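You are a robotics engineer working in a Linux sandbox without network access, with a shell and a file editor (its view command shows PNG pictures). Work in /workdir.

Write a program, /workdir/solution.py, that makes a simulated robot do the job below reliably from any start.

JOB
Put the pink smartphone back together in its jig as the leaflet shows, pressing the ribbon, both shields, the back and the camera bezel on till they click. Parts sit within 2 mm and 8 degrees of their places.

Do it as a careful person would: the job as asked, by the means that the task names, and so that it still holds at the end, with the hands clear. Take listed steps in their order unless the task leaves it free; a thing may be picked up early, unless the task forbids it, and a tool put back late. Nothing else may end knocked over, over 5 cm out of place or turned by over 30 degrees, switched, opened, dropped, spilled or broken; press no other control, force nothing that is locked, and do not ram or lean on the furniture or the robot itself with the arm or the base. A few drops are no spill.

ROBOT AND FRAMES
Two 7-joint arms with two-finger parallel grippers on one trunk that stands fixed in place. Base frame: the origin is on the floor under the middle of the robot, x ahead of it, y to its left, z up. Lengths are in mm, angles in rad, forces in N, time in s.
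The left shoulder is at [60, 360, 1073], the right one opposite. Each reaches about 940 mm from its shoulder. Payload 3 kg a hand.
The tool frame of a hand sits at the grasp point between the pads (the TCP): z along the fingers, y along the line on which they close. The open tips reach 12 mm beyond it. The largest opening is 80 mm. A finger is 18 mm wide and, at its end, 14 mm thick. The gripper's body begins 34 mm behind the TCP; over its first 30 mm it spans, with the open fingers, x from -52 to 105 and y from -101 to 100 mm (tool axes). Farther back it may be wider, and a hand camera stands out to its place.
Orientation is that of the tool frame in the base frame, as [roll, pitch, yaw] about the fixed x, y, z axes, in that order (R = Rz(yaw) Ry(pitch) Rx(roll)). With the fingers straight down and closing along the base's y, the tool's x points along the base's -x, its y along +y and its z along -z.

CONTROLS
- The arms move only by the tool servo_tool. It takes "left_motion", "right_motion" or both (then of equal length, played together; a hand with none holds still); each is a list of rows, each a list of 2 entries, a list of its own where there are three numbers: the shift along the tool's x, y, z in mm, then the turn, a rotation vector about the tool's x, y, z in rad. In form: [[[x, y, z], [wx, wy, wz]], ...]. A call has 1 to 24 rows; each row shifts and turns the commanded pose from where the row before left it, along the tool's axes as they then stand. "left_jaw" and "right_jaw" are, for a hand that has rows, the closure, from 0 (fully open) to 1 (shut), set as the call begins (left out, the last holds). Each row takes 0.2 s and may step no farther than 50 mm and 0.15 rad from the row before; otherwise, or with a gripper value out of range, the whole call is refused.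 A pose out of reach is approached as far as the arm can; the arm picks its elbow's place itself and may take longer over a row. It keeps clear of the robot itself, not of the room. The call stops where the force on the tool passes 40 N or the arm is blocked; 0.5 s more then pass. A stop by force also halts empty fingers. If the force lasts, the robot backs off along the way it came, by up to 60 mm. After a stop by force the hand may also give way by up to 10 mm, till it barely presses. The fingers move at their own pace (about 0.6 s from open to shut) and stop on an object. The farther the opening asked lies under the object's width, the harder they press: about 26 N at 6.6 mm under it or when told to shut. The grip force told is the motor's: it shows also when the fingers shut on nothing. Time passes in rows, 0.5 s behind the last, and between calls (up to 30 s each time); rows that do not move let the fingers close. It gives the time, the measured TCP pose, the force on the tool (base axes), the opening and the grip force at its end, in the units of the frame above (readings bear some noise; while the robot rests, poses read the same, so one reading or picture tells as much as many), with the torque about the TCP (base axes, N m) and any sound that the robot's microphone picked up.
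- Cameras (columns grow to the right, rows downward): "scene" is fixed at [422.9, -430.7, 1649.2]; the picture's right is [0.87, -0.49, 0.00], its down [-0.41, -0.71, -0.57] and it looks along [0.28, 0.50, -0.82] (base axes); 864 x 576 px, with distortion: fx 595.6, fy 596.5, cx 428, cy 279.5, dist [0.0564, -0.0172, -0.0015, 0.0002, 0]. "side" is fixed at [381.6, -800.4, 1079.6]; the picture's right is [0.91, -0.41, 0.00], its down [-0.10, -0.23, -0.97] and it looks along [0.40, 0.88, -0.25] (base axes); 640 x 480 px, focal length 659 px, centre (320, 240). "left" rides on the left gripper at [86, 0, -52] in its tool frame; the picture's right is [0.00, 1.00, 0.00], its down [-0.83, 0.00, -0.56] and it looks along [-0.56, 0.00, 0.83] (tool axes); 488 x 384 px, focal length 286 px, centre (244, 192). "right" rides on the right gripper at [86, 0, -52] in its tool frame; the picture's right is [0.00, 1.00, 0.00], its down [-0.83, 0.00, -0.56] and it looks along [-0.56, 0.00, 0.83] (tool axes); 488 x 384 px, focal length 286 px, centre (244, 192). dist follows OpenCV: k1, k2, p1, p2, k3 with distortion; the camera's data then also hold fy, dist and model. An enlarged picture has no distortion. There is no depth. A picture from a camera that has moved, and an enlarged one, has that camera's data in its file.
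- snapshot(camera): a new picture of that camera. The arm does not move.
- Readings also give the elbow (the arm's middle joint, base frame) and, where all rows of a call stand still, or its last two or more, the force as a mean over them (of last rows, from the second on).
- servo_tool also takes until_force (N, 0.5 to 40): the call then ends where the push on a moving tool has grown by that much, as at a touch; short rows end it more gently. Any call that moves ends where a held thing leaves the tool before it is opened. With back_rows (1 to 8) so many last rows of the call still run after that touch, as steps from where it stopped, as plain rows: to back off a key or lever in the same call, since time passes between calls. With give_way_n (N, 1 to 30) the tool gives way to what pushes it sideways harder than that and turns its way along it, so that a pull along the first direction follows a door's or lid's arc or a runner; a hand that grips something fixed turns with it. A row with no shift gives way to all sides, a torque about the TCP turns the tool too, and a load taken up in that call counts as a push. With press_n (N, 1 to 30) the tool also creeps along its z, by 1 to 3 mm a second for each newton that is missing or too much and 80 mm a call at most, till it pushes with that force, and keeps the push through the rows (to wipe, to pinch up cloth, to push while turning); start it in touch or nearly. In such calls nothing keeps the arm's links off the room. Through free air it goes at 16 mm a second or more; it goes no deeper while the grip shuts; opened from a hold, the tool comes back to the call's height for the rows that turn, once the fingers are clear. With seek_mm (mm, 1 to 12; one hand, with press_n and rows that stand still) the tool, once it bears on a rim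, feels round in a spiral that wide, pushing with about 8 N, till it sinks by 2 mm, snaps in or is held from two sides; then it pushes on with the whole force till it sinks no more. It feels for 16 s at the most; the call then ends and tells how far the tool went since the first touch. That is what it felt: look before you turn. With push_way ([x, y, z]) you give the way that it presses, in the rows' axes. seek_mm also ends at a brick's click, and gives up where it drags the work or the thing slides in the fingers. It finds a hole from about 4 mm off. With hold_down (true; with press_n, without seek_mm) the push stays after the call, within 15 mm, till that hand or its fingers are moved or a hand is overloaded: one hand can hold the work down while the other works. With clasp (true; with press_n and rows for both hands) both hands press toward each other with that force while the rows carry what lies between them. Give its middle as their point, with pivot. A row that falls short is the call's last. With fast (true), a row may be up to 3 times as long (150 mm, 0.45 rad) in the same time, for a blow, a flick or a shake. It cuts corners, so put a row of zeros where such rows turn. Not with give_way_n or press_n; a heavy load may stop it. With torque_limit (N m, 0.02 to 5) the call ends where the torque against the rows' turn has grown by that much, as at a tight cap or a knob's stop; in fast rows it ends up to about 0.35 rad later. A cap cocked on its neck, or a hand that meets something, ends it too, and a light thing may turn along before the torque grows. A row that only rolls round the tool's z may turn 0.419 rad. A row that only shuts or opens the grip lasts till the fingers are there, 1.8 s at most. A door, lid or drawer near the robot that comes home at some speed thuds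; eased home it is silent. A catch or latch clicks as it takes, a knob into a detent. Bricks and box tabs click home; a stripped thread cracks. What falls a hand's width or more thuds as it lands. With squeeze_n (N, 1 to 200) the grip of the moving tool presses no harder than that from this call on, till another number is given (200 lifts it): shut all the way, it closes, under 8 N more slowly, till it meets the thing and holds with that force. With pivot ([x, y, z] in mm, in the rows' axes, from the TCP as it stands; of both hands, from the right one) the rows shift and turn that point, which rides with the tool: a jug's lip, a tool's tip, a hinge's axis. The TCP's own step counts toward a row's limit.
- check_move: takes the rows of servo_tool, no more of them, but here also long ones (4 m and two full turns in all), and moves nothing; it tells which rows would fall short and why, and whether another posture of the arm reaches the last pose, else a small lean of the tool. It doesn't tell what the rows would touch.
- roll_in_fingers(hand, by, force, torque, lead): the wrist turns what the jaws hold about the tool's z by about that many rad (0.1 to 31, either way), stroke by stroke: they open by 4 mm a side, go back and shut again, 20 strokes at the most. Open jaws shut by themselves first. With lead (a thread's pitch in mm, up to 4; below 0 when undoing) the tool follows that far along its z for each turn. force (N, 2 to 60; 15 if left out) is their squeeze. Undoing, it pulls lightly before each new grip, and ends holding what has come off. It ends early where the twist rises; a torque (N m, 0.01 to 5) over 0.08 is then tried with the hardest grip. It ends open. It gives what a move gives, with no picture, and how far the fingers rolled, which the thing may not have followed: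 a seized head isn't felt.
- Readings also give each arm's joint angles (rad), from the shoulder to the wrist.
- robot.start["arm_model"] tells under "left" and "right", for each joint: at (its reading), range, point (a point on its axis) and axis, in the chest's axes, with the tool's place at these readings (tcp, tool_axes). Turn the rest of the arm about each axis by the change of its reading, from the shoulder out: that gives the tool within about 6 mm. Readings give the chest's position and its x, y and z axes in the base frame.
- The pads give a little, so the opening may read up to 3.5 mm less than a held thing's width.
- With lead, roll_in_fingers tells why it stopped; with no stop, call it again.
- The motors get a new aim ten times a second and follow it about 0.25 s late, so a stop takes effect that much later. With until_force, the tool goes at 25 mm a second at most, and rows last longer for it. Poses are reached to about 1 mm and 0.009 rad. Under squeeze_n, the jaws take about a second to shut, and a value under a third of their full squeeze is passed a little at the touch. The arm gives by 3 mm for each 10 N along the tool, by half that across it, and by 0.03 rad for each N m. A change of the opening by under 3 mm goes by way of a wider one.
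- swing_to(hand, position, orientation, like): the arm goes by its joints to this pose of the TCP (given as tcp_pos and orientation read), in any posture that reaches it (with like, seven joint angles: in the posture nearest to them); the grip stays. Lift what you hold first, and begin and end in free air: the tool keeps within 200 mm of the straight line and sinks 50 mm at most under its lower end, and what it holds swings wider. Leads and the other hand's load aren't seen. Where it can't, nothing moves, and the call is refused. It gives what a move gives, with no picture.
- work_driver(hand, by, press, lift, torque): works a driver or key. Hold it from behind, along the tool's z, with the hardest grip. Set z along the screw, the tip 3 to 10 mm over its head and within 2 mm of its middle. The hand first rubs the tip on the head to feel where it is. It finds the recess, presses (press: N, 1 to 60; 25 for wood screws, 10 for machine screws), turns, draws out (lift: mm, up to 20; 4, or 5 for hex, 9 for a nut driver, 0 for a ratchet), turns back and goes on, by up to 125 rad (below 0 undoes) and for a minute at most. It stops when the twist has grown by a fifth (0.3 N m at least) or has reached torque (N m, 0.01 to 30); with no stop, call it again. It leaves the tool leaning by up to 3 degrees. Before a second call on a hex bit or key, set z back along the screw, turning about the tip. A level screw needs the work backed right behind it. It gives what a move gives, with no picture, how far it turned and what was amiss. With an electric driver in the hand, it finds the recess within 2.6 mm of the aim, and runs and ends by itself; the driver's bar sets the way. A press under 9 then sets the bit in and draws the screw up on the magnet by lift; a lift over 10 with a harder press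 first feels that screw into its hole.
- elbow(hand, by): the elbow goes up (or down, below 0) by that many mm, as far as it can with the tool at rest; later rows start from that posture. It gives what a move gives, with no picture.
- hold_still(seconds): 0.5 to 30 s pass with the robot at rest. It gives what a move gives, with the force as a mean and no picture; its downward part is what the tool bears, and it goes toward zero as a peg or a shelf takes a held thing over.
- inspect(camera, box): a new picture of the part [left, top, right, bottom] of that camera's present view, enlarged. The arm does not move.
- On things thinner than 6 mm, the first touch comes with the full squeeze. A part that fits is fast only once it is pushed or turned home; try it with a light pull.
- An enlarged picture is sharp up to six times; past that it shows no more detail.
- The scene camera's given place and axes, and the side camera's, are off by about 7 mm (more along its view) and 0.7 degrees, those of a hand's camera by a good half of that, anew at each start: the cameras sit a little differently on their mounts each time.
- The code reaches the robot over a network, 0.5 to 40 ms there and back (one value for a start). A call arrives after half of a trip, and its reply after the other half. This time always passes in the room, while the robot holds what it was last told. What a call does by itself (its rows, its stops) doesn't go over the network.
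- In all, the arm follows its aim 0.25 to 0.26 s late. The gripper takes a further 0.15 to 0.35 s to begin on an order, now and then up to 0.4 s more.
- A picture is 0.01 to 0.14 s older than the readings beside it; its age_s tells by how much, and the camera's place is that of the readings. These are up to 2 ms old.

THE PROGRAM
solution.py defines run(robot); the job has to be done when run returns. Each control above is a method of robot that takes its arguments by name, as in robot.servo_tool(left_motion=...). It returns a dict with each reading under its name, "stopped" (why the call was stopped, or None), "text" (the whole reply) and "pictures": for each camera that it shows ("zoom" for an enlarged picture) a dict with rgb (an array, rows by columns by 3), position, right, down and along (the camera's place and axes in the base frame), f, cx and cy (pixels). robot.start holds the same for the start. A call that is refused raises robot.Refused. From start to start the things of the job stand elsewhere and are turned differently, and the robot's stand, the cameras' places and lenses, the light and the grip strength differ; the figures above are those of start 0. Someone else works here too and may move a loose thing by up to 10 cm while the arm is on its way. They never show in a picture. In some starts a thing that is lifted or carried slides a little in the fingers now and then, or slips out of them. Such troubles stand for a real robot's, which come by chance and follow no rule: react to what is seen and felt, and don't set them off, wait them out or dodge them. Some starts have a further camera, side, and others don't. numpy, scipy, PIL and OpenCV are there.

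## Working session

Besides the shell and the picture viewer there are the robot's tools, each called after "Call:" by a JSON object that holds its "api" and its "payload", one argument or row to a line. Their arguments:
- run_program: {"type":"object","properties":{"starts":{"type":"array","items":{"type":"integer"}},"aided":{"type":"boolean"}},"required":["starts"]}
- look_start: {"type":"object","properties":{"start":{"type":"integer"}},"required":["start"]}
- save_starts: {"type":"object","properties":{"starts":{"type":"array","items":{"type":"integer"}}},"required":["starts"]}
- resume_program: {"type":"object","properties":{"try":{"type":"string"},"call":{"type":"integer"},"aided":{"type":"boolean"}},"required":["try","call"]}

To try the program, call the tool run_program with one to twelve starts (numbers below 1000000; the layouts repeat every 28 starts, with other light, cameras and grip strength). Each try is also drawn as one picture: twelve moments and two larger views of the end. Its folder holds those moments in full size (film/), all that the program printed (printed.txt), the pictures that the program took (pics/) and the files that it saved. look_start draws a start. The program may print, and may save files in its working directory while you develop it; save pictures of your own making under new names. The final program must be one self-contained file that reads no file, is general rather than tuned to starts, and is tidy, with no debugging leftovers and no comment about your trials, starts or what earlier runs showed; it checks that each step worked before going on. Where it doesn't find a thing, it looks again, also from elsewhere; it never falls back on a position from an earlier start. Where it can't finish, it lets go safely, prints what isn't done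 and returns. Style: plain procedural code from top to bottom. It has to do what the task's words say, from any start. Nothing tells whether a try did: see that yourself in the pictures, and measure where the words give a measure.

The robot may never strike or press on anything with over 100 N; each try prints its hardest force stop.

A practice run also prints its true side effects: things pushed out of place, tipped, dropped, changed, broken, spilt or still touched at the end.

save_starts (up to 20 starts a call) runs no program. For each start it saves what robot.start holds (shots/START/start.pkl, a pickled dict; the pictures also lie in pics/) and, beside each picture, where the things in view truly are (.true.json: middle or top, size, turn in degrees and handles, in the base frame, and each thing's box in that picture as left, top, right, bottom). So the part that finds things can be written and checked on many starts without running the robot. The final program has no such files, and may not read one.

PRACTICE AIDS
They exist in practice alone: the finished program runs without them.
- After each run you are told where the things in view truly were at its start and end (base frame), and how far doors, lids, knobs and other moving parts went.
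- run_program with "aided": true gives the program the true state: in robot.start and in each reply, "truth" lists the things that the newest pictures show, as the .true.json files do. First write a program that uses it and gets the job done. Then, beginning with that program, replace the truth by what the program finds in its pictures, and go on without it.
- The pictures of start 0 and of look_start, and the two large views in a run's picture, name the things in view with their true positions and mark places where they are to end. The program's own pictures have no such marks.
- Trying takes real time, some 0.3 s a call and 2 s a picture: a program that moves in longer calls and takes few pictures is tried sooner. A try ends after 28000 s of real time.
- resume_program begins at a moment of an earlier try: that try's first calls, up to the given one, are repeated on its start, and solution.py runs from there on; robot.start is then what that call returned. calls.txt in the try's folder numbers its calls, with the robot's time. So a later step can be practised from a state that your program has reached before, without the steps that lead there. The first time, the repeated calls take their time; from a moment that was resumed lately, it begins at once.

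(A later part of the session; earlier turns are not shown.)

Call:
{"api": "run_program", "payload": {
  "starts": [181,182,183,184,185,186,187,188,189,190,191,192]
}}

```text
start 181: the program ran to its end; ended at 1050 s after 757 calls; force stops 0; side effects: none; picture: runs/104_start181/film.png
truly, at the start (base frame, mm): blue logic board middle [823.0, 235.0, 754.0], turned -112.0 degrees; green socket board middle [799.0, 176.0, 754.0], turned -112.0 degrees; loudspeaker module middle [778.0, 126.0, 755.0], turned -112.0 degrees; large silver camera middle [768.0, 265.0, 756.0], turned -112.0 degrees; gold wide camera middle [746.0, 211.0, 756.0], turned -112.0 degrees; small black camera middle [724.0, 157.0, 755.0], turned -112.0 degrees; red earpiece middle [717.0, 286.0, 755.0], turned -112.0 degrees; coin motor middle [694.0, 232.0, 755.0], turned -112.0 degrees; silver flat battery middle [847.0, -175.0, 755.0], turned -99.0 degrees; orange ribbon strip middle [822.0, -248.0, 753.0], turned -99.0 degrees; steel upper shield middle [754.0, -161.0, 755.0], turned -99.0 degrees; black lower shield middle [703.0, -218.0, 755.0], turned -99.0 degrees; pink back shell middle [776.0, -326.0, 756.0], turned -99.0 degrees; camera bezel middle [672.0, 179.0, 754.0], turned -112.0 degrees; teal sorting board middle [778.0, -243.0, 748.0], turned -99.0 degrees; pink phone chassis middle [765.0, -20.0, 757.0], turned -90.0 degrees
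truly, at the end (base frame, mm): blue logic board middle [800.0, -29.0, 758.0], turned -90.0 degrees; green socket board middle [707.0, -19.0, 758.0], turned -90.0 degrees; loudspeaker module middle [708.0, -41.0, 759.0], turned -90.0 degrees; large silver camera middle [820.0, 0.0, 760.0], turned -90.0 degrees; gold wide camera middle [805.0, 0.0, 760.0], turned -90.0 degrees; red earpiece middle [823.0, -22.0, 759.0], turned -90.0 degrees; coin motor middle [707.0, 2.0, 759.0], turned -93.0 degrees; silver flat battery middle [751.0, -21.0, 759.0], turned -90.0 degrees; orange ribbon strip middle [751.0, -21.0, 761.0], turned -90.0 degrees; steel upper shield middle [807.0, -29.0, 761.0], turned -90.0 degrees; black lower shield middle [707.0, -21.0, 761.0], turned -90.0 degrees; pink back shell middle [763.0, -21.0, 761.0], turned -90.0 degrees; camera bezel middle [813.0, 0.0, 764.0], turned -90.0 degrees; white sorting board middle [746.0, 211.0, 746.0], turned -112.0 degrees; teal sorting board middle [778.0, -243.0, 748.0], turned -99.0 degrees
The phone is together.

start 182: the program ran to its end; ended at 824 s after 519 calls; force stops 0; side effects: none; picture: runs/104_start182/film.png
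truly, at the start (base frame, mm): blue logic board middle [885.0, 457.0, 754.0], turned -88.0 degrees; green socket board middle [887.0, 393.0, 754.0], turned -88.0 degrees; loudspeaker module middle [889.0, 339.0, 755.0], turned -88.0 degrees; large silver camera middle [823.0, 461.0, 756.0], turned -88.0 degrees; gold wide camera middle [825.0, 403.0, 756.0], turned -88.0 degrees; small black camera middle [826.0, 345.0, 755.0], turned -88.0 degrees; red earpiece middle [767.0, 460.0, 755.0], turned -88.0 degrees; coin motor middle [769.0, 402.0, 755.0], turned -88.0 degrees; silver flat battery middle [745.0, -8.0, 755.0], turned -80.0 degrees; orange ribbon strip middle [744.0, -85.0, 753.0], turned -80.0 degrees; steel upper shield middle [652.0, -24.0, 755.0], turned -80.0 degrees; black lower shield middle [621.0, -94.0, 755.0], turned -80.0 degrees; pink back shell middle [724.0, -174.0, 756.0], turned -80.0 degrees; camera bezel middle [770.0, 344.0, 754.0], turned -88.0 degrees; teal sorting board middle [701.0, -95.0, 748.0], turned -80.0 degrees; pink phone chassis middle [765.0, 130.0, 757.0], turned -90.0 degrees
truly, at the end (base frame, mm): blue logic board middle [805.0, 121.0, 758.0], turned -90.0 degrees; green socket board middle [712.0, 132.0, 758.0], turned -90.0 degrees; loudspeaker module middle [712.0, 109.0, 759.0], turned -90.0 degrees; large silver camera middle [825.0, 150.0, 760.0], turned -90.0 degrees; gold wide camera middle [810.0, 150.0, 760.0], turned -90.0 degrees; red earpiece middle [828.0, 128.0, 759.0], turned -90.0 degrees; silver flat battery middle [756.0, 129.0, 759.0], turned -90.0 degrees; orange ribbon strip middle [755.0, 129.0, 761.0], turned -90.0 degrees; steel upper shield middle [810.0, 121.0, 761.0], turned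 -90.0 degrees; black lower shield middle [712.0, 130.0, 761.0], turned -90.0 degrees; pink back shell middle [768.0, 129.0, 761.0], turned -90.0 degrees; camera bezel middle [818.0, 150.0, 764.0], turned -91.0 degrees; teal sorting board middle [701.0, -95.0, 748.0], turned -80.0 degrees; pink phone chassis middle [768.0, 129.0, 757.0], turned -90.0 degrees; white sorting board middle [825.0, 403.0, 746.0], turned -88.0 degrees; aluminium phone jig middle [768.0, 129.0, 749.0], turned -90.0 degrees
Not done: a part has popped off and will not click home

start 183: the program ran to its end; ended at 993 s after 699 calls; force stops 0; side effects: none; picture: runs/104_start183/film.png
truly, at the start (base frame, mm): blue logic board middle [868.0, 321.0, 754.0], turned -101.0 degrees; green socket board middle [856.0, 258.0, 754.0], turned -101.0 degrees; loudspeaker module middle [845.0, 205.0, 755.0], turned -101.0 degrees; large silver camera middle [808.0, 338.0, 756.0], turned -101.0 degrees; gold wide camera middle [797.0, 281.0, 756.0], turned -101.0 degrees; small black camera middle [786.0, 224.0, 755.0], turned -101.0 degrees; red earpiece middle [753.0, 349.0, 755.0], turned -101.0 degrees; coin motor middle [742.0, 292.0, 755.0], turned -101.0 degrees; silver flat battery middle [861.0, -292.0, 755.0], turned -96.0 degrees; orange ribbon strip middle [839.0, -366.0, 753.0], turned -96.0 degrees; steel upper shield middle [768.0, -281.0, 755.0], turned -96.0 degrees; black lower shield middle [719.0, -340.0, 755.0], turned -96.0 degrees; pink back shell middle [795.0, -445.0, 756.0], turned -96.0 degrees; camera bezel middle [731.0, 235.0, 754.0], turned -101.0 degrees; white sorting board middle [797.0, 281.0, 746.0], turned -101.0 degrees; pink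 phone chassis middle [765.0, -20.0, 757.0], turned -90.0 degrees
truly, at the end (base frame, mm): blue logic board middle [801.0, -29.0, 758.0], turned -90.0 degrees; green socket board middle [708.0, -19.0, 758.0], turned -90.0 degrees; loudspeaker module middle [708.0, -41.0, 759.0], turned -90.0 degrees; large silver camera middle [821.0, 0.0, 760.0], turned -90.0 degrees; gold wide camera middle [806.0, 0.0, 760.0], turned -90.0 degrees; small black camera middle [824.0, -40.0, 759.0], turned -90.0 degrees; red earpiece middle [824.0, -21.0, 759.0], turned -90.0 degrees; coin motor middle [708.0, 2.0, 759.0], turned -90.0 degrees; silver flat battery middle [752.0, -21.0, 759.0], turned -90.0 degrees; orange ribbon strip middle [752.0, -20.0, 761.0], turned -90.0 degrees; steel upper shield middle [808.0, -28.0, 761.0], turned -91.0 degrees; black lower shield middle [708.0, -20.0, 761.0], turned -90.0 degrees; pink back shell middle [764.0, -20.0, 761.0], turned -90.0 degrees; camera bezel middle [814.0, 0.0, 764.0], turned -90.0 degrees; teal sorting board middle [795.0, -363.0, 748.0], turned -96.0 degrees; white sorting board middle [797.0, 281.0, 746.0], turned -101.0 degrees
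The phone is together.

start 184: the program ran to its end; ended at 945 s after 649 calls; force stops 0; side effects: none; picture: runs/104_start184/film.png
truly, at the start (base frame, mm): blue logic board middle [804.0, 318.0, 754.0], turned -91.0 degrees; green socket board middle [803.0, 254.0, 754.0], turned -91.0 degrees; loudspeaker module middle [802.0, 200.0, 755.0], turned -91.0 degrees; large silver camera middle [742.0, 325.0, 756.0], turned -91.0 degrees; gold wide camera middle [741.0, 267.0, 756.0], turned -91.0 degrees; small black camera middle [740.0, 209.0, 755.0], turned -91.0 degrees; red earpiece middle [686.0, 326.0, 755.0], turned -91.0 degrees; coin motor middle [685.0, 268.0, 755.0], turned -91.0 degrees; silver flat battery middle [854.0, -214.0, 755.0], turned -113.0 degrees; orange ribbon strip middle [811.0, -279.0, 753.0], turned -113.0 degrees; steel upper shield middle [767.0, -177.0, 755.0], turned -113.0 degrees; black lower shield middle [704.0, -220.0, 755.0], turned -113.0 degrees; pink back shell middle [747.0, -343.0, 756.0], turned -113.0 degrees; camera bezel middle [684.0, 210.0, 754.0], turned -91.0 degrees; white sorting board middle [741.0, 267.0, 746.0], turned -91.0 degrees; teal sorting board middle [770.0, -263.0, 748.0], turned -113.0 degrees
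truly, at the end (base frame, mm): blue logic board middle [803.0, 24.0, 758.0], turned -90.0 degrees; green socket board middle [710.0, 34.0, 758.0], turned -90.0 degrees; loudspeaker module middle [710.0, 12.0, 759.0], turned -90.0 degrees; large silver camera middle [822.0, 52.0, 760.0], turned -90.0 degrees; gold wide camera middle [807.0, 52.0, 760.0], turned -90.0 degrees; small black camera middle [825.0, 12.0, 759.0], turned -90.0 degrees; red earpiece middle [826.0, 31.0, 759.0], turned -90.0 degrees; coin motor middle [710.0, 54.0, 759.0], turned -92.0 degrees; silver flat battery middle [753.0, 31.0, 759.0], turned -90.0 degrees; orange ribbon strip middle [753.0, 32.0, 761.0], turned -90.0 degrees; steel upper shield middle [809.0, 24.0, 761.0], turned -90.0 degrees; black lower shield middle [710.0, 32.0, 761.0], turned -90.0 degrees; pink back shell middle [766.0, 32.0, 761.0], turned -90.0 degrees; camera bezel middle [816.0, 53.0, 764.0], turned -90.0 degrees; white sorting board middle [741.0, 267.0, 746.0], turned -91.0 degrees; teal sorting board middle [770.0, -263.0, 748.0], turned -113.0 degrees
The phone is together.

start 185: the program ran to its end; ended at 872 s after 601 calls; force stops 0; side effects: none; picture: runs/104_start185/film.png
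truly, at the start (base frame, mm): blue logic board middle [795.0, 317.0, 754.0], turned -94.0 degrees; green socket board middle [791.0, 254.0, 754.0], turned -94.0 degrees; loudspeaker module middle [787.0, 200.0, 755.0], turned -94.0 degrees; large silver camera middle [734.0, 328.0, 756.0], turned -94.0 degrees; gold wide camera middle [730.0, 270.0, 756.0], turned -94.0 degrees; small black camera middle [726.0, 212.0, 755.0], turned -94.0 degrees; red earpiece middle [678.0, 332.0, 755.0], turned -94.0 degrees; coin motor middle [674.0, 274.0, 755.0], turned -94.0 degrees; silver flat battery middle [820.0, -132.0, 755.0], turned -69.0 degrees; orange ribbon strip middle [834.0, -208.0, 753.0], turned -69.0 degrees; steel upper shield middle [732.0, -165.0, 755.0], turned -69.0 degrees; black lower shield middle [715.0, -240.0, 755.0], turned -69.0 degrees; pink back shell middle [832.0, -298.0, 756.0], turned -69.0 degrees; camera bezel middle [670.0, 216.0, 754.0], turned -94.0 degrees; white sorting board middle [730.0, 270.0, 746.0], turned -94.0 degrees; teal sorting board middle [793.0, -225.0, 748.0], turned -69.0 degrees
truly, at the end (base frame, mm): blue logic board middle [852.0, 21.0, 758.0], turned -90.0 degrees; green socket board middle [759.0, 31.0, 758.0], turned -90.0 degrees; loudspeaker module middle [759.0, 9.0, 759.0], turned -90.0 degrees; large silver camera middle [871.0, 50.0, 760.0], turned -90.0 degrees; gold wide camera middle [856.0, 50.0, 760.0], turned -90.0 degrees; red earpiece middle [875.0, 28.0, 759.0], turned -90.0 degrees; coin motor middle [759.0, 52.0, 759.0], turned -91.0 degrees; silver flat battery middle [802.0, 29.0, 759.0], turned -90.0 degrees; orange ribbon strip middle [802.0, 29.0, 761.0], turned -90.0 degrees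; steel upper shield middle [858.0, 21.0, 761.0], turned -90.0 degrees; black lower shield middle [759.0, 29.0, 761.0], turned -90.0 degrees; pink back shell middle [815.0, 29.0, 761.0], turned -90.0 degrees; camera bezel middle [865.0, 50.0, 764.0], turned -91.0 degrees; white sorting board middle [730.0, 270.0, 746.0], turned -94.0 degrees; teal sorting board middle [793.0, -225.0, 748.0], turned -69.0 degrees
The phone is together.

start 186: the program ran to its end; ended at 877 s after 613 calls; force stops 0; side effects: none; picture: runs/104_start186/film.png
truly, at the start (base frame, mm): blue logic board middle [793.0, 270.0, 754.0], turned -73.0 degrees; green socket board middle [812.0, 209.0, 754.0], turned -73.0 degrees; loudspeaker module middle [827.0, 157.0, 755.0], turned -73.0 degrees; large silver camera middle [732.0, 258.0, 756.0], turned -73.0 degrees; gold wide camera middle [749.0, 202.0, 756.0], turned -73.0 degrees; red earpiece middle [679.0, 242.0, 755.0], turned -73.0 degrees; coin motor middle [695.0, 186.0, 755.0], turned -73.0 degrees; silver flat battery middle [801.0, -262.0, 755.0], turned -60.0 degrees; orange ribbon strip middle [826.0, -335.0, 753.0], turned -60.0 degrees; steel upper shield middle [719.0, -309.0, 755.0], turned -60.0 degrees; black lower shield middle [715.0, -385.0, 755.0], turned -60.0 degrees; pink back shell middle [839.0, -425.0, 756.0], turned -60.0 degrees; camera bezel middle [712.0, 131.0, 754.0], turned -73.0 degrees; white sorting board middle [749.0, 202.0, 746.0], turned -73.0 degrees
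truly, at the end (base frame, mm): blue logic board middle [850.0, -27.0, 758.0], turned -90.0 degrees; green socket board middle [757.0, -18.0, 758.0], turned -90.0 degrees; loudspeaker module middle [758.0, -40.0, 759.0], turned -90.0 degrees; large silver camera middle [870.0, 2.0, 760.0], turned -90.0 degrees; gold wide camera middle [855.0, 2.0, 760.0], turned -90.0 degrees; red earpiece middle [873.0, -20.0, 759.0], turned -90.0 degrees; coin motor middle [757.0, 3.0, 759.0], turned -91.0 degrees; silver flat battery middle [801.0, -20.0, 759.0], turned -90.0 degrees; orange ribbon strip middle [801.0, -19.0, 761.0], turned -90.0 degrees; steel upper shield middle [857.0, -27.0, 761.0], turned -90.0 degrees; black lower shield middle [757.0, -19.0, 761.0], turned -90.0 degrees; pink back shell middle [813.0, -19.0, 761.0], turned -89.0 degrees; camera bezel middle [863.0, 2.0, 764.0], turned -90.0 degrees; white sorting board middle [749.0, 202.0, 746.0], turned -73.0 degrees; teal sorting board middle [789.0, -358.0, 748.0], turned -60.0 degrees
The phone is together.

start 187: the program ran to its end; ended at 830 s after 559 calls; force stops 0; side effects: none; picture: runs/104_start187/film.png
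truly, at the start (base frame, mm): blue logic board middle [835.0, 370.0, 754.0], turned -113.0 degrees; green socket board middle [810.0, 312.0, 754.0], turned -113.0 degrees; loudspeaker module middle [789.0, 262.0, 755.0], turned -113.0 degrees; large silver camera middle [781.0, 400.0, 756.0], turned -113.0 degrees; gold wide camera middle [758.0, 347.0, 756.0], turned -113.0 degrees; small black camera middle [735.0, 294.0, 755.0], turned -113.0 degrees; red earpiece middle [729.0, 422.0, 755.0], turned -113.0 degrees; coin motor middle [706.0, 369.0, 755.0], turned -113.0 degrees; silver flat battery middle [808.0, -74.0, 755.0], turned -93.0 degrees; orange ribbon strip middle [790.0, -149.0, 753.0], turned -93.0 degrees; steel upper shield middle [715.0, -68.0, 755.0], turned -93.0 degrees; black lower shield middle [669.0, -129.0, 755.0], turned -93.0 degrees; pink back shell middle [751.0, -231.0, 756.0], turned -93.0 degrees; camera bezel middle [683.0, 316.0, 754.0], turned -113.0 degrees; teal sorting board middle [746.0, -148.0, 748.0], turned -93.0 degrees
truly, at the end (base frame, mm): blue logic board middle [800.0, 72.0, 758.0], turned -90.0 degrees; green socket board middle [707.0, 81.0, 758.0], turned -90.0 degrees; loudspeaker module middle [708.0, 60.0, 759.0], turned -90.0 degrees; large silver camera middle [820.0, 100.0, 760.0], turned -90.0 degrees; silver flat battery middle [751.0, 80.0, 759.0], turned -90.0 degrees; orange ribbon strip middle [751.0, 80.0, 761.0], turned -90.0 degrees; steel upper shield middle [807.0, 72.0, 761.0], turned -90.0 degrees; black lower shield middle [707.0, 80.0, 761.0], turned -90.0 degrees; pink back shell middle [763.0, 80.0, 761.0], turned -90.0 degrees; camera bezel middle [813.0, 101.0, 764.0], turned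 -90.0 degrees; white sorting board middle [758.0, 347.0, 746.0], turned -113.0 degrees; teal sorting board middle [746.0, -148.0, 748.0], turned -93.0 degrees
The phone is together.

start 188: the program ran to its end; ended at 900 s after 607 calls; force stops 0; side effects: none; picture: runs/104_start188/film.png
truly, at the start (base frame, mm): blue logic board middle [817.0, 482.0, 754.0], turned -80.0 degrees; green socket board middle [828.0, 419.0, 754.0], turned -80.0 degrees; loudspeaker module middle [837.0, 365.0, 755.0], turned -80.0 degrees; large silver camera middle [755.0, 477.0, 756.0], turned -80.0 degrees; gold wide camera middle [765.0, 420.0, 756.0], turned -80.0 degrees; small black camera middle [775.0, 363.0, 755.0], turned -80.0 degrees; red earpiece middle [700.0, 467.0, 755.0], turned -80.0 degrees; coin motor middle [710.0, 410.0, 755.0], turned -80.0 degrees; silver flat battery middle [786.0, -94.0, 755.0], turned -100.0 degrees; orange ribbon strip middle [759.0, -166.0, 753.0], turned -100.0 degrees; steel upper shield middle [693.0, -78.0, 755.0], turned -100.0 degrees; black lower shield middle [641.0, -134.0, 755.0], turned -100.0 degrees; pink back shell middle [711.0, -243.0, 756.0], turned -100.0 degrees; camera bezel middle [720.0, 353.0, 754.0], turned -80.0 degrees; teal sorting board middle [715.0, -161.0, 748.0], turned -100.0 degrees; pink phone chassis middle [765.0, 130.0, 757.0], turned -90.0 degrees
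truly, at the end (base frame, mm): blue logic board middle [799.0, 121.0, 758.0], turned -91.0 degrees; green socket board middle [707.0, 132.0, 758.0], turned -91.0 degrees; loudspeaker module middle [707.0, 110.0, 759.0], turned -91.0 degrees; large silver camera middle [819.0, 149.0, 760.0], turned -91.0 degrees; silver flat battery middle [750.0, 130.0, 759.0], turned -91.0 degrees; orange ribbon strip middle [750.0, 129.0, 761.0], turned -90.0 degrees; steel upper shield middle [806.0, 121.0, 761.0], turned -90.0 degrees; black lower shield middle [707.0, 130.0, 761.0], turned -89.0 degrees; pink back shell middle [762.0, 129.0, 761.0], turned -91.0 degrees; camera bezel middle [813.0, 150.0, 764.0], turned -92.0 degrees; teal sorting board middle [715.0, -161.0, 748.0], turned -100.0 degrees; white sorting board middle [765.0, 420.0, 746.0], turned -80.0 degrees; pink phone chassis middle [762.0, 129.0, 757.0], turned -91.0 degrees; aluminium phone jig middle [763.0, 129.0, 749.0], turned -91.0 degrees
The phone is together.

start 189: the program ran to its end; ended at 961 s after 690 calls; force stops 0; side effects: none; picture: runs/104_start189/film.png
truly, at the start (base frame, mm): blue logic board middle [796.0, 315.0, 754.0], turned -101.0 degrees; green socket board middle [784.0, 252.0, 754.0], turned -101.0 degrees; loudspeaker module middle [774.0, 199.0, 755.0], turned -101.0 degrees; large silver camera middle [736.0, 332.0, 756.0], turned -101.0 degrees; gold wide camera middle [726.0, 275.0, 756.0], turned -101.0 degrees; small black camera middle [715.0, 218.0, 755.0], turned -101.0 degrees; red earpiece middle [681.0, 342.0, 755.0], turned -101.0 degrees; coin motor middle [671.0, 285.0, 755.0], turned -101.0 degrees; silver flat battery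 middle [741.0, -202.0, 755.0], turned -86.0 degrees; orange ribbon strip middle [732.0, -279.0, 753.0], turned -86.0 degrees; steel upper shield middle [647.0, -209.0, 755.0], turned -86.0 degrees; black lower shield middle [610.0, -276.0, 755.0], turned -86.0 degrees; pink back shell middle [705.0, -365.0, 756.0], turned -86.0 degrees; camera bezel middle [660.0, 228.0, 754.0], turned -101.0 degrees; white sorting board middle [726.0, 275.0, 746.0], turned -101.0 degrees; teal sorting board middle [689.0, -284.0, 748.0], turned -86.0 degrees
truly, at the end (base frame, mm): blue logic board middle [801.0, 21.0, 758.0], turned -90.0 degrees; green socket board middle [708.0, 31.0, 758.0], turned -90.0 degrees; loudspeaker module middle [709.0, 9.0, 759.0], turned -90.0 degrees; large silver camera middle [821.0, 50.0, 760.0], turned -90.0 degrees; gold wide camera middle [806.0, 50.0, 760.0], turned -90.0 degrees; small black camera middle [824.0, 9.0, 759.0], turned -90.0 degrees; red earpiece middle [824.0, 28.0, 759.0], turned -90.0 degrees; coin motor middle [708.0, 52.0, 759.0], turned -93.0 degrees; silver flat battery middle [752.0, 29.0, 759.0], turned -90.0 degrees; orange ribbon strip middle [751.0, 29.0, 761.0], turned -91.0 degrees; steel upper shield middle [807.0, 21.0, 761.0], turned -91.0 degrees; black lower shield middle [708.0, 30.0, 761.0], turned -91.0 degrees; pink back shell middle [764.0, 29.0, 761.0], turned -90.0 degrees; camera bezel middle [814.0, 50.0, 764.0], turned -89.0 degrees; teal sorting board middle [689.0, -284.0, 748.0], turned -86.0 degrees; white sorting board middle [726.0, 275.0, 746.0], turned -101.0 degrees
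The phone is together.

start 190: the program ran to its end; ended at 881 s after 626 calls; force stops 0; side effects: none; picture: runs/104_start190/film.png
truly, at the start (base frame, mm): blue logic board middle [841.0, 322.0, 754.0], turned -128.0 degrees; green socket board middle [802.0, 272.0, 754.0], turned -128.0 degrees; loudspeaker module middle [769.0, 229.0, 755.0], turned -128.0 degrees; large silver camera middle [796.0, 365.0, 756.0], turned -128.0 degrees; gold wide camera middle [760.0, 319.0, 756.0], turned -128.0 degrees; small black camera middle [725.0, 273.0, 755.0], turned -128.0 degrees; red earpiece middle [752.0, 399.0, 755.0], turned -128.0 degrees; coin motor middle [716.0, 353.0, 755.0], turned -128.0 degrees; silver flat battery middle [852.0, -139.0, 755.0], turned -107.0 degrees; orange ribbon strip middle [817.0, -208.0, 753.0], turned -107.0 degrees; steel upper shield middle [763.0, -111.0, 755.0], turned -107.0 degrees; black lower shield middle [704.0, -160.0, 755.0], turned -107.0 degrees; pink back shell middle [759.0, -278.0, 756.0], turned -107.0 degrees; camera bezel middle [681.0, 308.0, 754.0], turned -128.0 degrees; teal sorting board middle [774.0, -196.0, 748.0], turned -107.0 degrees; white sorting board middle [760.0, 319.0, 746.0], turned -128.0 degrees
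truly, at the end (base frame, mm): blue logic board middle [800.0, 72.0, 758.0], turned -90.0 degrees; green socket board middle [707.0, 82.0, 758.0], turned -90.0 degrees; loudspeaker module middle [707.0, 60.0, 759.0], turned -90.0 degrees; large silver camera middle [820.0, 100.0, 760.0], turned -90.0 degrees; gold wide camera middle [805.0, 100.0, 760.0], turned -90.0 degrees; red earpiece middle [823.0, 78.0, 759.0], turned -90.0 degrees; silver flat battery middle [751.0, 80.0, 759.0], turned -90.0 degrees; orange ribbon strip middle [751.0, 80.0, 761.0], turned -91.0 degrees; steel upper shield middle [807.0, 72.0, 761.0], turned -90.0 degrees; black lower shield middle [707.0, 80.0, 761.0], turned -91.0 degrees; pink back shell middle [763.0, 80.0, 761.0], turned -90.0 degrees; camera bezel middle [813.0, 101.0, 764.0], turned -91.0 degrees; white sorting board middle [760.0, 319.0, 746.0], turned -128.0 degrees; teal sorting board middle [774.0, -196.0, 748.0], turned -107.0 degrees
The phone is together.

start 191: the program ran to its end; ended at 786 s after 511 calls; force stops 0; side effects: none; picture: runs/104_start191/film.png
truly, at the start (base frame, mm): blue logic board middle [807.0, 366.0, 754.0], turned -110.0 degrees; green socket board middle [785.0, 306.0, 754.0], turned -110.0 degrees; loudspeaker module middle [766.0, 256.0, 755.0], turned -110.0 degrees; large silver camera middle [751.0, 393.0, 756.0], turned -110.0 degrees; gold wide camera middle [731.0, 339.0, 756.0], turned -110.0 degrees; small black camera middle [711.0, 285.0, 755.0], turned -110.0 degrees; red earpiece middle [698.0, 413.0, 755.0], turned -110.0 degrees; coin motor middle [678.0, 358.0, 755.0], turned -110.0 degrees; silver flat battery middle [735.0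, -130.0, 755.0], turned -70.0 degrees; orange ribbon strip middle [748.0, -206.0, 753.0], turned -70.0 degrees; steel upper shield middle [647.0, -162.0, 755.0], turned -70.0 degrees; black lower shield middle [629.0, -237.0, 755.0], turned -70.0 degrees; pink back shell middle [745.0, -296.0, 756.0], turned -70.0 degrees; camera bezel middle [658.0, 304.0, 754.0], turned -110.0 degrees; teal sorting board middle [707.0, -223.0, 748.0], turned -70.0 degrees; white sorting board middle [731.0, 339.0, 746.0], turned -110.0 degrees
truly, at the end (base frame, mm): blue logic board middle [803.0, 72.0, 758.0], turned -90.0 degrees; green socket board middle [710.0, 82.0, 758.0], turned -90.0 degrees; loudspeaker module middle [710.0, 60.0, 759.0], turned -90.0 degrees; large silver camera middle [823.0, 101.0, 760.0], turned -90.0 degrees; gold wide camera middle [808.0, 101.0, 760.0], turned -90.0 degrees; red earpiece middle [826.0, 79.0, 759.0], turned -90.0 degrees; silver flat battery middle [754.0, 80.0, 759.0], turned -90.0 degrees; orange ribbon strip middle [753.0, 80.0, 761.0], turned -90.0 degrees; steel upper shield middle [809.0, 72.0, 761.0], turned -90.0 degrees; black lower shield middle [710.0, 80.0, 761.0], turned -90.0 degrees; pink back shell middle [766.0, 80.0, 761.0], turned -90.0 degrees; camera bezel middle [816.0, 101.0, 764.0], turned -91.0 degrees; white sorting board middle [731.0, 339.0, 746.0], turned -110.0 degrees; teal sorting board middle [707.0, -223.0, 748.0], turned -70.0 degrees
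The phone is together.

start 192: the program ran to its end; ended at 1227 s after 906 calls; force stops 0; side effects: none; picture: runs/104_start192/film.png
truly, at the start (base frame, mm): blue logic board middle [819.0, 329.0, 754.0], turned -102.0 degrees; green socket board middle [806.0, 267.0, 754.0], turned -102.0 degrees; loudspeaker module middle [794.0, 214.0, 755.0], turned -102.0 degrees; large silver camera middle [759.0, 348.0, 756.0], turned -102.0 degrees; gold wide camera middle [747.0, 291.0, 756.0], turned -102.0 degrees; red earpiece middle [705.0, 360.0, 755.0], turned -102.0 degrees; coin motor middle [693.0, 303.0, 755.0], turned -102.0 degrees; silver flat battery middle [806.0, -239.0, 755.0], turned -84.0 degrees; orange ribbon strip middle [800.0, -316.0, 753.0], turned -84.0 degrees; steel upper shield middle [712.0, -248.0, 755.0], turned -84.0 degrees; black lower shield middle [677.0, -316.0, 755.0], turned -84.0 degrees; pink back shell middle [774.0, -403.0, 756.0], turned -84.0 degrees; camera bezel middle [681.0, 246.0, 754.0], turned -102.0 degrees; teal sorting board middle [756.0, -322.0, 748.0], turned -84.0 degrees; pink phone chassis middle [765.0, -20.0, 757.0], turned -90.0 degrees; aluminium phone jig middle [765.0, -20.0, 749.0], turned -90.0 degrees
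truly, at the end (base frame, mm): blue logic board middle [804.0, -27.0, 758.0], turned -90.0 degrees; green socket board middle [711.0, -18.0, 758.0], turned -90.0 degrees; loudspeaker module middle [711.0, -40.0, 759.0], turned -90.0 degrees; large silver camera middle [823.0, 1.0, 760.0], turned -90.0 degrees; gold wide camera middle [808.0, 1.0, 760.0], turned -90.0 degrees; red earpiece middle [827.0, -21.0, 759.0], turned -90.0 degrees; silver flat battery middle [754.0, -20.0, 759.0], turned -90.0 degrees; orange ribbon strip middle [754.0, -20.0, 761.0], turned -88.0 degrees; steel upper shield middle [810.0, -27.0, 761.0], turned -90.0 degrees; black lower shield middle [711.0, -20.0, 761.0], turned -90.0 degrees; pink back shell middle [767.0, -20.0, 761.0], turned -90.0 degrees; camera bezel middle [817.0, 1.0, 764.0], turned -89.0 degrees; white sorting board middle [747.0, 291.0, 746.0], turned -102.0 degrees; teal sorting board middle [756.0, -322.0, 748.0], turned -84.0 degrees
The phone is together.
```

View /workdir/runs/104_start182/film.png

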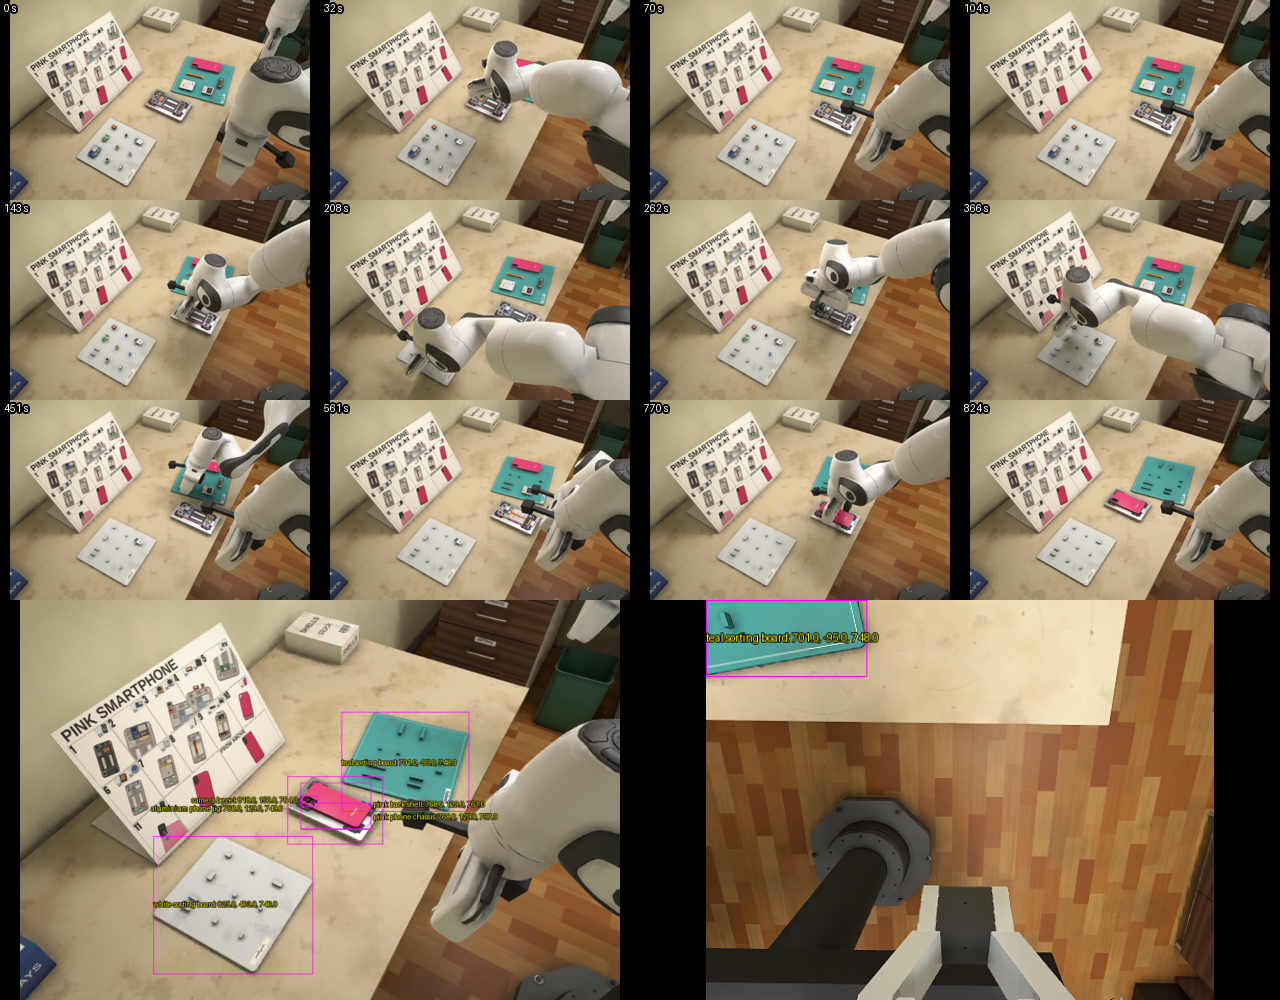

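```bash
cd /workdir && sed -n 330,620p f/4job.py | cut -c1-170
```

```text
    if tool(hand)[2, 3] - pose[2, 3] > OUTLINES[name][0][5] - PARTS[name][4] + .5:
        lift(robot, hand)
        return None
    for _ in range(2):
        if not holds(hand, across):
            play(robot, hand, [STILL] * 9, opening=across - 3.5, squeeze_n=10 if across > 15 else 6)
    if holds(hand, across):
        # The jaws have squared the part and drawn it to their middle.
        view = shoot(robot, hand, T[:3, 3], max(PARTS[name][:2]) + 12)
        held = inv(grip)
        held[[0, 2], 3] = (inv(view['tool']) @ T)[[0, 2], 3]
        T, share = sight_gripped(view, name, held)
        if share > .5:
            lift(robot, hand, 22)
            return inv(view['tool']) @ T
    let_go(robot, hand, min(80, across + 10))
    return None


# ---------------------------------------------------------------- putting a part in
def clearance(name, held, across):
    """How far over its place to let the part go, so that neither it nor the opening fingers touch the phone."""
    return max(headroom(place(name) @ inv(held), across, 3, phone_boxes()), 1.5 if name in CLICKING else 2) + .85


def sight_held(view, name, held):
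    """The part's frame in the tool frame, in case it has slid in the fingers."""
    outlines, T = OUTLINES[name], view['tool'] @ held
    firm, share = refine([view], outlines, T, in_jaws(held, (.3, .15, .05, .002, .01, .002)))
    moved = norm(firm[:3, 3] - T[:3, 3]) > .3
    if moved or share < .7:
        fits = [refine([view], outlines, guess, in_jaws(held, (.7, .15, 1.5, .005, .1, .003)), (10, 6, 4, 2.5, 2))
                for guess in (T, raised(T, -1.5), search(view, outlines, T, 5, 0))]
        slid, slid_share = closest(fits)
        if slid_share > max(.55, share + (-.02 if moved else .15)):
            return inv(view['tool']) @ slid
    return held


def deliver(robot, hand, name, held, across):
    """Carry the part over its place, line it up and let it go. Tells whether it got there."""
    length, width = PARTS[name][:2]
    origin, other = tool(hand), 'right' if hand == 'left' else 'left'
    for attempt in range(3):
        beside = raised(place(name) @ inv(held), 24) @ frame((0, -SIDE[hand] * (across / 2 + 25), 0))
        if not holds(hand, across) or travel(robot, hand, beside) or not holds(hand, across):
            return False
        view = shoot(robot, hand, carry(now['phone'], (.6 * PARTS[name][3][0], 0, 0)), 60 + length / 2 + width / 2)
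        if sight_phone(view, hand, 6, [body(name, view['tool'] @ held)]):
            break
        travel(robot, hand, overhead(origin))
        find_phone(robot, other)
        park(robot, other)
    else:
        return False
    within = .25 if length < 42 else .3
    high = raised(place(name) @ inv(held), clearance(name, held, across) + 4)
    if move(robot, hand, raised(high, 12), high, step=10):
        return False
    for attempt in range(6):
        if not holds(hand, across):
            return False
        view = shoot(robot, hand, (tool(hand) @ held)[:3, 3], max(25, length, .8 * width) + 30)
        held = sight_held(view, name, held)
        sight_phone(view, hand, 0, [body(name, view['tool'] @ held)])
        goal = raised(place(name), clearance(name, held, across))
        e = apart(goal, view['tool'] @ held)
        if attempt and max(abs(e[:2])) < within + .04 * attempt and abs(e[2]) < 1 or attempt == 5:
            break
        if settle(robot, hand, goal, held, (length / 2, width / 2), within):
            return False
    let_go(robot, hand, min(80, across + 4))
    return True


def put_down(robot, hand, pose, across):
    """Set what the hand holds down gently where the hand took it from."""
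    travel(robot, hand, raised(pose, 22))
    move(robot, hand, raised(pose, -3), step=2, until_force=2.5)
    let_go(robot, hand, min(80, across + 8))


def bring(robot, hand, name, T, held, across):
    """Deliver the part taken from T, or else put it back. Gives the pose near which it now lies."""
    delivered = False
    try:
        delivered = deliver(robot, hand, name, held, across)
    finally:
        if not delivered and holds(hand, across):
            put_down(robot, hand, T @ inv(held), across)
        elif not delivered:
            T = tool(hand) @ held
            lift(robot, hand, opening=min(80, across + 4))
    return place(name) if delivered else T


def inspect_place(robot, hand, name):
    """How the part lies, as shift and turn from its place, by two views; None if it isn't there."""
    length, width, _, (_, _, depth) = PARTS[name][:4]
    size, views = max(length, width), []
    for lean in (.1, .6):
        look_close(robot, hand, place(name)[:3, 3], lean, size, 60)
        view = shoot(robot, hand, place(name)[:3, 3], max(length, .8 * width) + 35)
        mask = [body(name, place(name), .6, 2)]
        if not (name == 'back' or sight_phone(view, hand, 0, mask) or sight_phone(view, hand, 2, mask)):
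            find_phone(robot, hand)
            return None
        views.append((view, now['phone']))
    # Tie both views to the phone, and leave out what the pocket's rim hides.
    x, y = length / 2 + .3, width / 2 + .3
    rim = [(place(name) @ frame(turn=(0, 0, k * np.pi / 2)), ((x, y)[k % 2], -99, -1), (99, 99, 1.9))
           for k in range(4) if depth < 0]
    views = [dict(view, eye=now['phone'] @ inv(phone) @ view['eye'], screens=view['screens'] + rim + bodies(name, 'back'))
             for view, phone in views]
    contrasts = dict(enumerate(IN_POCKET.get(name, ())))
    outlines = [(*outline[:6], contrasts.get(i, outline[6]), *outline[7:]) for i, outline in enumerate(OUTLINES[name])]
    T, share = measure(views[::-1], outlines, place(name), min(3 + size / 6, 12), .2)
    e = apart(place(name), T)
    e[5] *= any(outline[3] for outline in outlines if outline[6] is not None)  # circles show no turn
    return e if share > .53 and e[2] > -.6 else None


def nudge(robot, hand, name, e):
    """Slide a part that lies a little off its place there, under the edge of the shut fingers; over a pocket, stir it."""
    length, _, height = PARTS[name][:3]
    T = place(name) @ frame(e[:3], e[3:])
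    # Where the near edge stands high the fingers would slip down the slope, so their slanting ends go over that edge.
    near = name not in CLICKING and e[4] * length > 1
    pose = level(*carry(T, ((-length / 2 - 1.5) * near, 0, height)), yaw_of(T)) @ fingertips(.25)
    travel(robot, hand, raised(pose, 15), opening=0)
    if not move(robot, hand, raised(pose, 4), step=3, until_force=3):
        settle(robot, hand, raised(pose, 4), np.eye(4), (0, 0), .6)
        if move(robot, hand, raised(pose, -3), step=1, until_force=2):
            way = place(name)[:2, 3] - T[:2, 3]
            end = level(*(T[:2, 3] + way * (1 + .4 / max(norm(way), .5))), 0, -e[5]) @ level(*-T[:2, 3], 0) @ tool(hand)
            ring = [frame((1.2 * np.cos(a), 1.2 * np.sin(a), 0)) @ end for a in np.arange(9) * np.pi / 4]
            stir = [row for A, B in zip([end, *ring], [*ring, end]) for row in rows_between(A, B, 1.3)]
            rows = rows_between(tool(hand), end, .5, .02) + stir * (name not in CLICKING)
            play(robot, hand, rows + [STILL], press_n=2, push_way=downward(hand))
    lift(robot, hand)


def press(robot, hand, name):
    """Press on the part's middle with the shut fingers, no harder than it takes to click."""
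    pose, snaps = place(name) @ frame((0, 0, PARTS[name][2] + 12)) @ leaning(0), now['snaps']
    travel(robot, hand, raised(pose, 15), opening=0)
    move(robot, hand, raised(pose, 3.5), step=3)
    move(robot, hand, raised(pose, -1), step=.4, until_force=2.5)
    # A hard push on the bezel, which is far from the middle, would lever the back off.
    for force in (3, 4.5, 6) if name == 'bezel' else (4, 7, 10):
        if now['snaps'] == snaps:
            play(robot, hand, [STILL] * 10, press_n=force)
    lift(robot, hand)


def popped():
    """Whether fewer catches hold than clicking parts have been fitted."""
    return now['snaps'] - now['pops'] < len(set(CLICKING) & set(now['fitted']))


def secure(robot, hand):
    """If a part has popped off again, press those that lie open till it is back on."""
    laid = [name for name in CLICKING if name in now['fitted']]
    for name in 2 * (laid[laid.index('back'):] if 'back' in laid else laid[::-1]):
        if popped():
            press(robot, hand, name)


def seat(robot, hand, name):
    """See that the part sits in its place, and click it home if it is to click. Tells whether it does."""
    length, width = PARTS[name][:2]
    pressed, doubted, snaps = False, False, now['snaps']
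    for attempt in range(5):
        e = inspect_place(robot, hand, name)
        if e is None and not doubted:
            # A part that has caught on its pocket's rim can be hard to make out.
            doubted = True
            if name not in CLICKING:
                nudge(robot, hand, name, np.zeros(6))
            continue
        if e is None or norm(e[:2]) > 4.5 or abs(e[5]) * max(length, width) > 5:
            return False
        proud = e[2] + abs(e[3]) * width / 2 + abs(e[4]) * length / 2
        off = norm(e[:2]) + abs(e[5]) * max(length, width) / 4
        if name not in CLICKING and e[2] < .65 and proud < 1.7 and off < 1.5 and norm(e[3:5]) < .2:
            return True
        pressed = name in CLICKING and off < 1.3 and not pressed
        if pressed:
            press(robot, hand, name)
        elif attempt < 4:
            nudge(robot, hand, name, e)
        if name in CLICKING and now['snaps'] > snaps:
            return True
    return False


def fit(robot, hand, name, guesses):
    """Fetch the part and put it in, again from wherever it ends up if that fails. Tells whether it went in at once."""
    yaw, misses = now['yaw'][hand], 0
    for attempt in range(9):
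        T, grip, across = find(robot, hand, name, guesses, yaw, misses)
        if attempt == 0 and abs(T[2, 3] - posts(hand)) < .5:
            now['seen'] = {other: [S for S in seen if norm(S[:2, 3] - T[:2, 3]) > 12] for other, seen in now['seen'].items()}
            now['seen'][name] = [T]
            if PARTS[name][5] == 1:
                now['yaw'][hand] = yaw_of(T)
        held = grasp(robot, hand, name, T, grip, across)
        misses = misses + (attempt > 0) if held is None else 0
        if held is not None:
            T = bring(robot, hand, name, T, held, across)
        if norm(T[:2, 3] - place(name)[:2, 3]) < 5 and seat(robot, hand, name):
            now['fitted'].append(name)
            return attempt == 0
        guesses, yaw = [T], yaw_of(T)
    raise RuntimeError(f'the {name} will not go into its place')


# ---------------------------------------------------------------- the job
def use(robot, hand):
    """Work with this hand from now on, with the other out of its way."""
    if now['hand'] not in (hand, None):
        park(robot, now['hand'])
    now['hand'] = hand
    return hand


def nearer():
    return 'left' if now['phone'][1, 3] > 0 else 'right'


def stand_clear(robot):
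    """Park both hands, first the one that was at work."""
    for hand in ('left', 'right') if now['hand'] == 'left' else ('right', 'left'):
        park(robot, hand)


def hand_for(name):
    """The small parts lie on the left, the large ones on the right."""
    return 'left' if max(PARTS[name][:2]) < 42 else 'right'


def lies_open(name):
    """Whether this is a part for a pocket, with nothing fitted over it."""
    part, lids = PARTS[name], [PARTS[lid] for lid in CLICKING if lid in now['fitted']]
    return name not in CLICKING and all(max(abs(np.subtract(part[3], lid[3])[:2]) / np.add(part[:2], lid[:2])) > .5 for lid in lids)


def review(robot):
    """After a mishap, see that the parts in the open pockets have stayed there, and refit any that hasn't."""
    for attempt in range(4):
        loose = next((name for name in now['fitted'][:-1] if lies_open(name) and not seat(robot, now['hand'], name)), None)
        if loose is None:
            return
        now['fitted'].remove(loose)
        fit(robot, use(robot, hand_for(loose)), loose, [place(loose)])
    raise RuntimeError('the parts do not stay in their pockets')


def assemble(robot):
    stand_clear(robot)
    spot_phone(robot, use(robot, 'left'))
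    first = use(robot, nearer())
    calibrate(robot, first)
    pull_jig(robot, first)
    calibrate(robot, use(robot, 'right' if first == 'left' else 'left'))
    for name in PARTS:
        hand = use(robot, hand_for(name))
        if name not in now['seen']:
            small = hand == 'left'
            views = survey(robot, hand, 750, 290 if small else -230, small)
            now['seen'].update({other: sightings(views, hand, other, None if small else TEAL)
                                for other in PARTS if hand_for(other) == hand})
        if not fit(robot, hand, name, now['seen'][name]):
            review(robot)
        secure(robot, now['hand'])


def run(robot):
    now.update(reading=robot.start, snaps=0, pops=0, hand=None, phone=level(780, 30, TABLE + DECK), pulled=0.0,
               camera=dict.fromkeys(SIDE, MOUNT), deck=dict.fromkeys(SIDE, TABLE + DECK),
               gaps={hand: [] for hand in SIDE}, yaw=dict.fromkeys(SIDE, 0), seen={}, fitted=[])
    troubles = []
    for step in (assemble, push_jig_back, stand_clear):
        try:
            step(robot)
        except (RuntimeError, robot.Refused) as trouble:
            troubles.append(str(trouble))
    troubles += [f'the {name} is not fitted' for name in PARTS if name not in now['fitted']]
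    troubles += ['a part has popped off and will not click home'] * popped()
    print('Not done: ' + '; '.join(troubles) if troubles else 'The phone is together.')
```

```bash
cd /workdir && ls runs/104_start182 && head -c 1200 runs/104_start182/calls.txt; echo; tail -5 runs/104_start182/calls.txt | cut -c1-400; for s in 181 182 183 184 185 186 187 188 189 190 191 192; do echo $s snaps $(grep -c -i snap runs/104_start$s/calls.txt) pops $(grep -c -i pop runs/104_start$s/calls.txt); done; cat pm3.py
```

```text
calls.txt
film
film.png
pics
printed.txt
solution.py
1 5.7 s swing_to
2 10.3 s swing_to
3 13.6 s servo_tool
4 13.6 s inspect
5 18.4 s servo_tool
6 18.4 s inspect
7 23.3 s servo_tool
8 23.3 s inspect
9 27.7 s servo_tool
10 27.7 s inspect
11 32.4 s servo_tool
12 32.4 s inspect
13 37.9 s servo_tool
14 37.9 s inspect
15 43.6 s servo_tool
16 43.6 s inspect
17 48.0 s servo_tool
18 48.0 s inspect
19 50.4 s servo_tool
20 53.3 s servo_tool
21 54.6 s servo_tool
22 59.1 s servo_tool
23 61.0 s servo_tool
24 62.7 s servo_tool
25 64.4 s servo_tool
26 64.4 s inspect
27 66.2 s servo_tool
28 69.6 s swing_to
29 73.7 s servo_tool
30 73.7 s inspect
31 78.5 s servo_tool
32 78.5 s inspect
33 83.1 s servo_tool
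34 83.1 s inspect
35 87.7 s servo_tool
36 87.7 s inspect
37 92.2 s servo_tool
38 92.2 s inspect
39 97.3 s servo_tool
40 97.3 s inspect
41 101.5 s servo_tool
42 104.0 s swing_to
43 110.3 s servo_tool
44 110.3 s inspect
45 110.4 s inspect
46 110.4 s inspect
47 110.4 s inspect
48 126.2 s servo_tool
49 126.2 s inspect
50 126.9 s check_move
51 128.5 s servo_tool
52 128.5 s inspect
53 130.8 s servo_tool
54 131.9 s servo_tool
55 135.4 s servo_tool
56 135.4 s inspect
57 137.1 s servo_tool
58 140.4 s servo_tool
59 140.4 s inspect
60 142.9 s servo_tool
61 142.
515 819.8 s servo_tool
516 819.8 s inspect
517 821.4 s servo_tool
518 823.6 s swing_to
519 824.3 s swing_to
181 snaps 0 pops 0
182 snaps 0 pops 0
183 snaps 0 pops 0
184 snaps 0 pops 0
185 snaps 0 pops 0
186 snaps 0 pops 0
187 snaps 0 pops 0
188 snaps 0 pops 0
189 snaps 0 pops 0
190 snaps 0 pops 0
191 snaps 0 pops 0
192 snaps 0 pops 0
# pm3.py RUN first count [cols] -> montage of the program's pictures, turned upright
import sys, glob, cv2, numpy as np, os
fs = [f for f in sorted(glob.glob(f'runs/{sys.argv[1]}/pics/*zoom.png')) if int(os.path.basename(f)[:3]) >= int(sys.argv[2])][:int(sys.argv[3])]
w = int(sys.argv[4]) if len(sys.argv) > 4 else 5; b = []
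for f in fs:
    i = cv2.resize(cv2.imread(f)[::-1, ::-1], (1465 // w, 1153 // w), interpolation=cv2.INTER_AREA); cv2.putText(i, os.path.basename(f)[:3], (4, 14), 0, .5, (0, 255, 255), 1); b.append(i)
b += [b[0] * 0] * (-len(b) % w)
cv2.imwrite('v/%s.png' % (sys.argv[5] if len(sys.argv) > 5 else 'a'), np.vstack([np.hstack(b[i:i + w]) for i in range(0, len(b), w)]))
```

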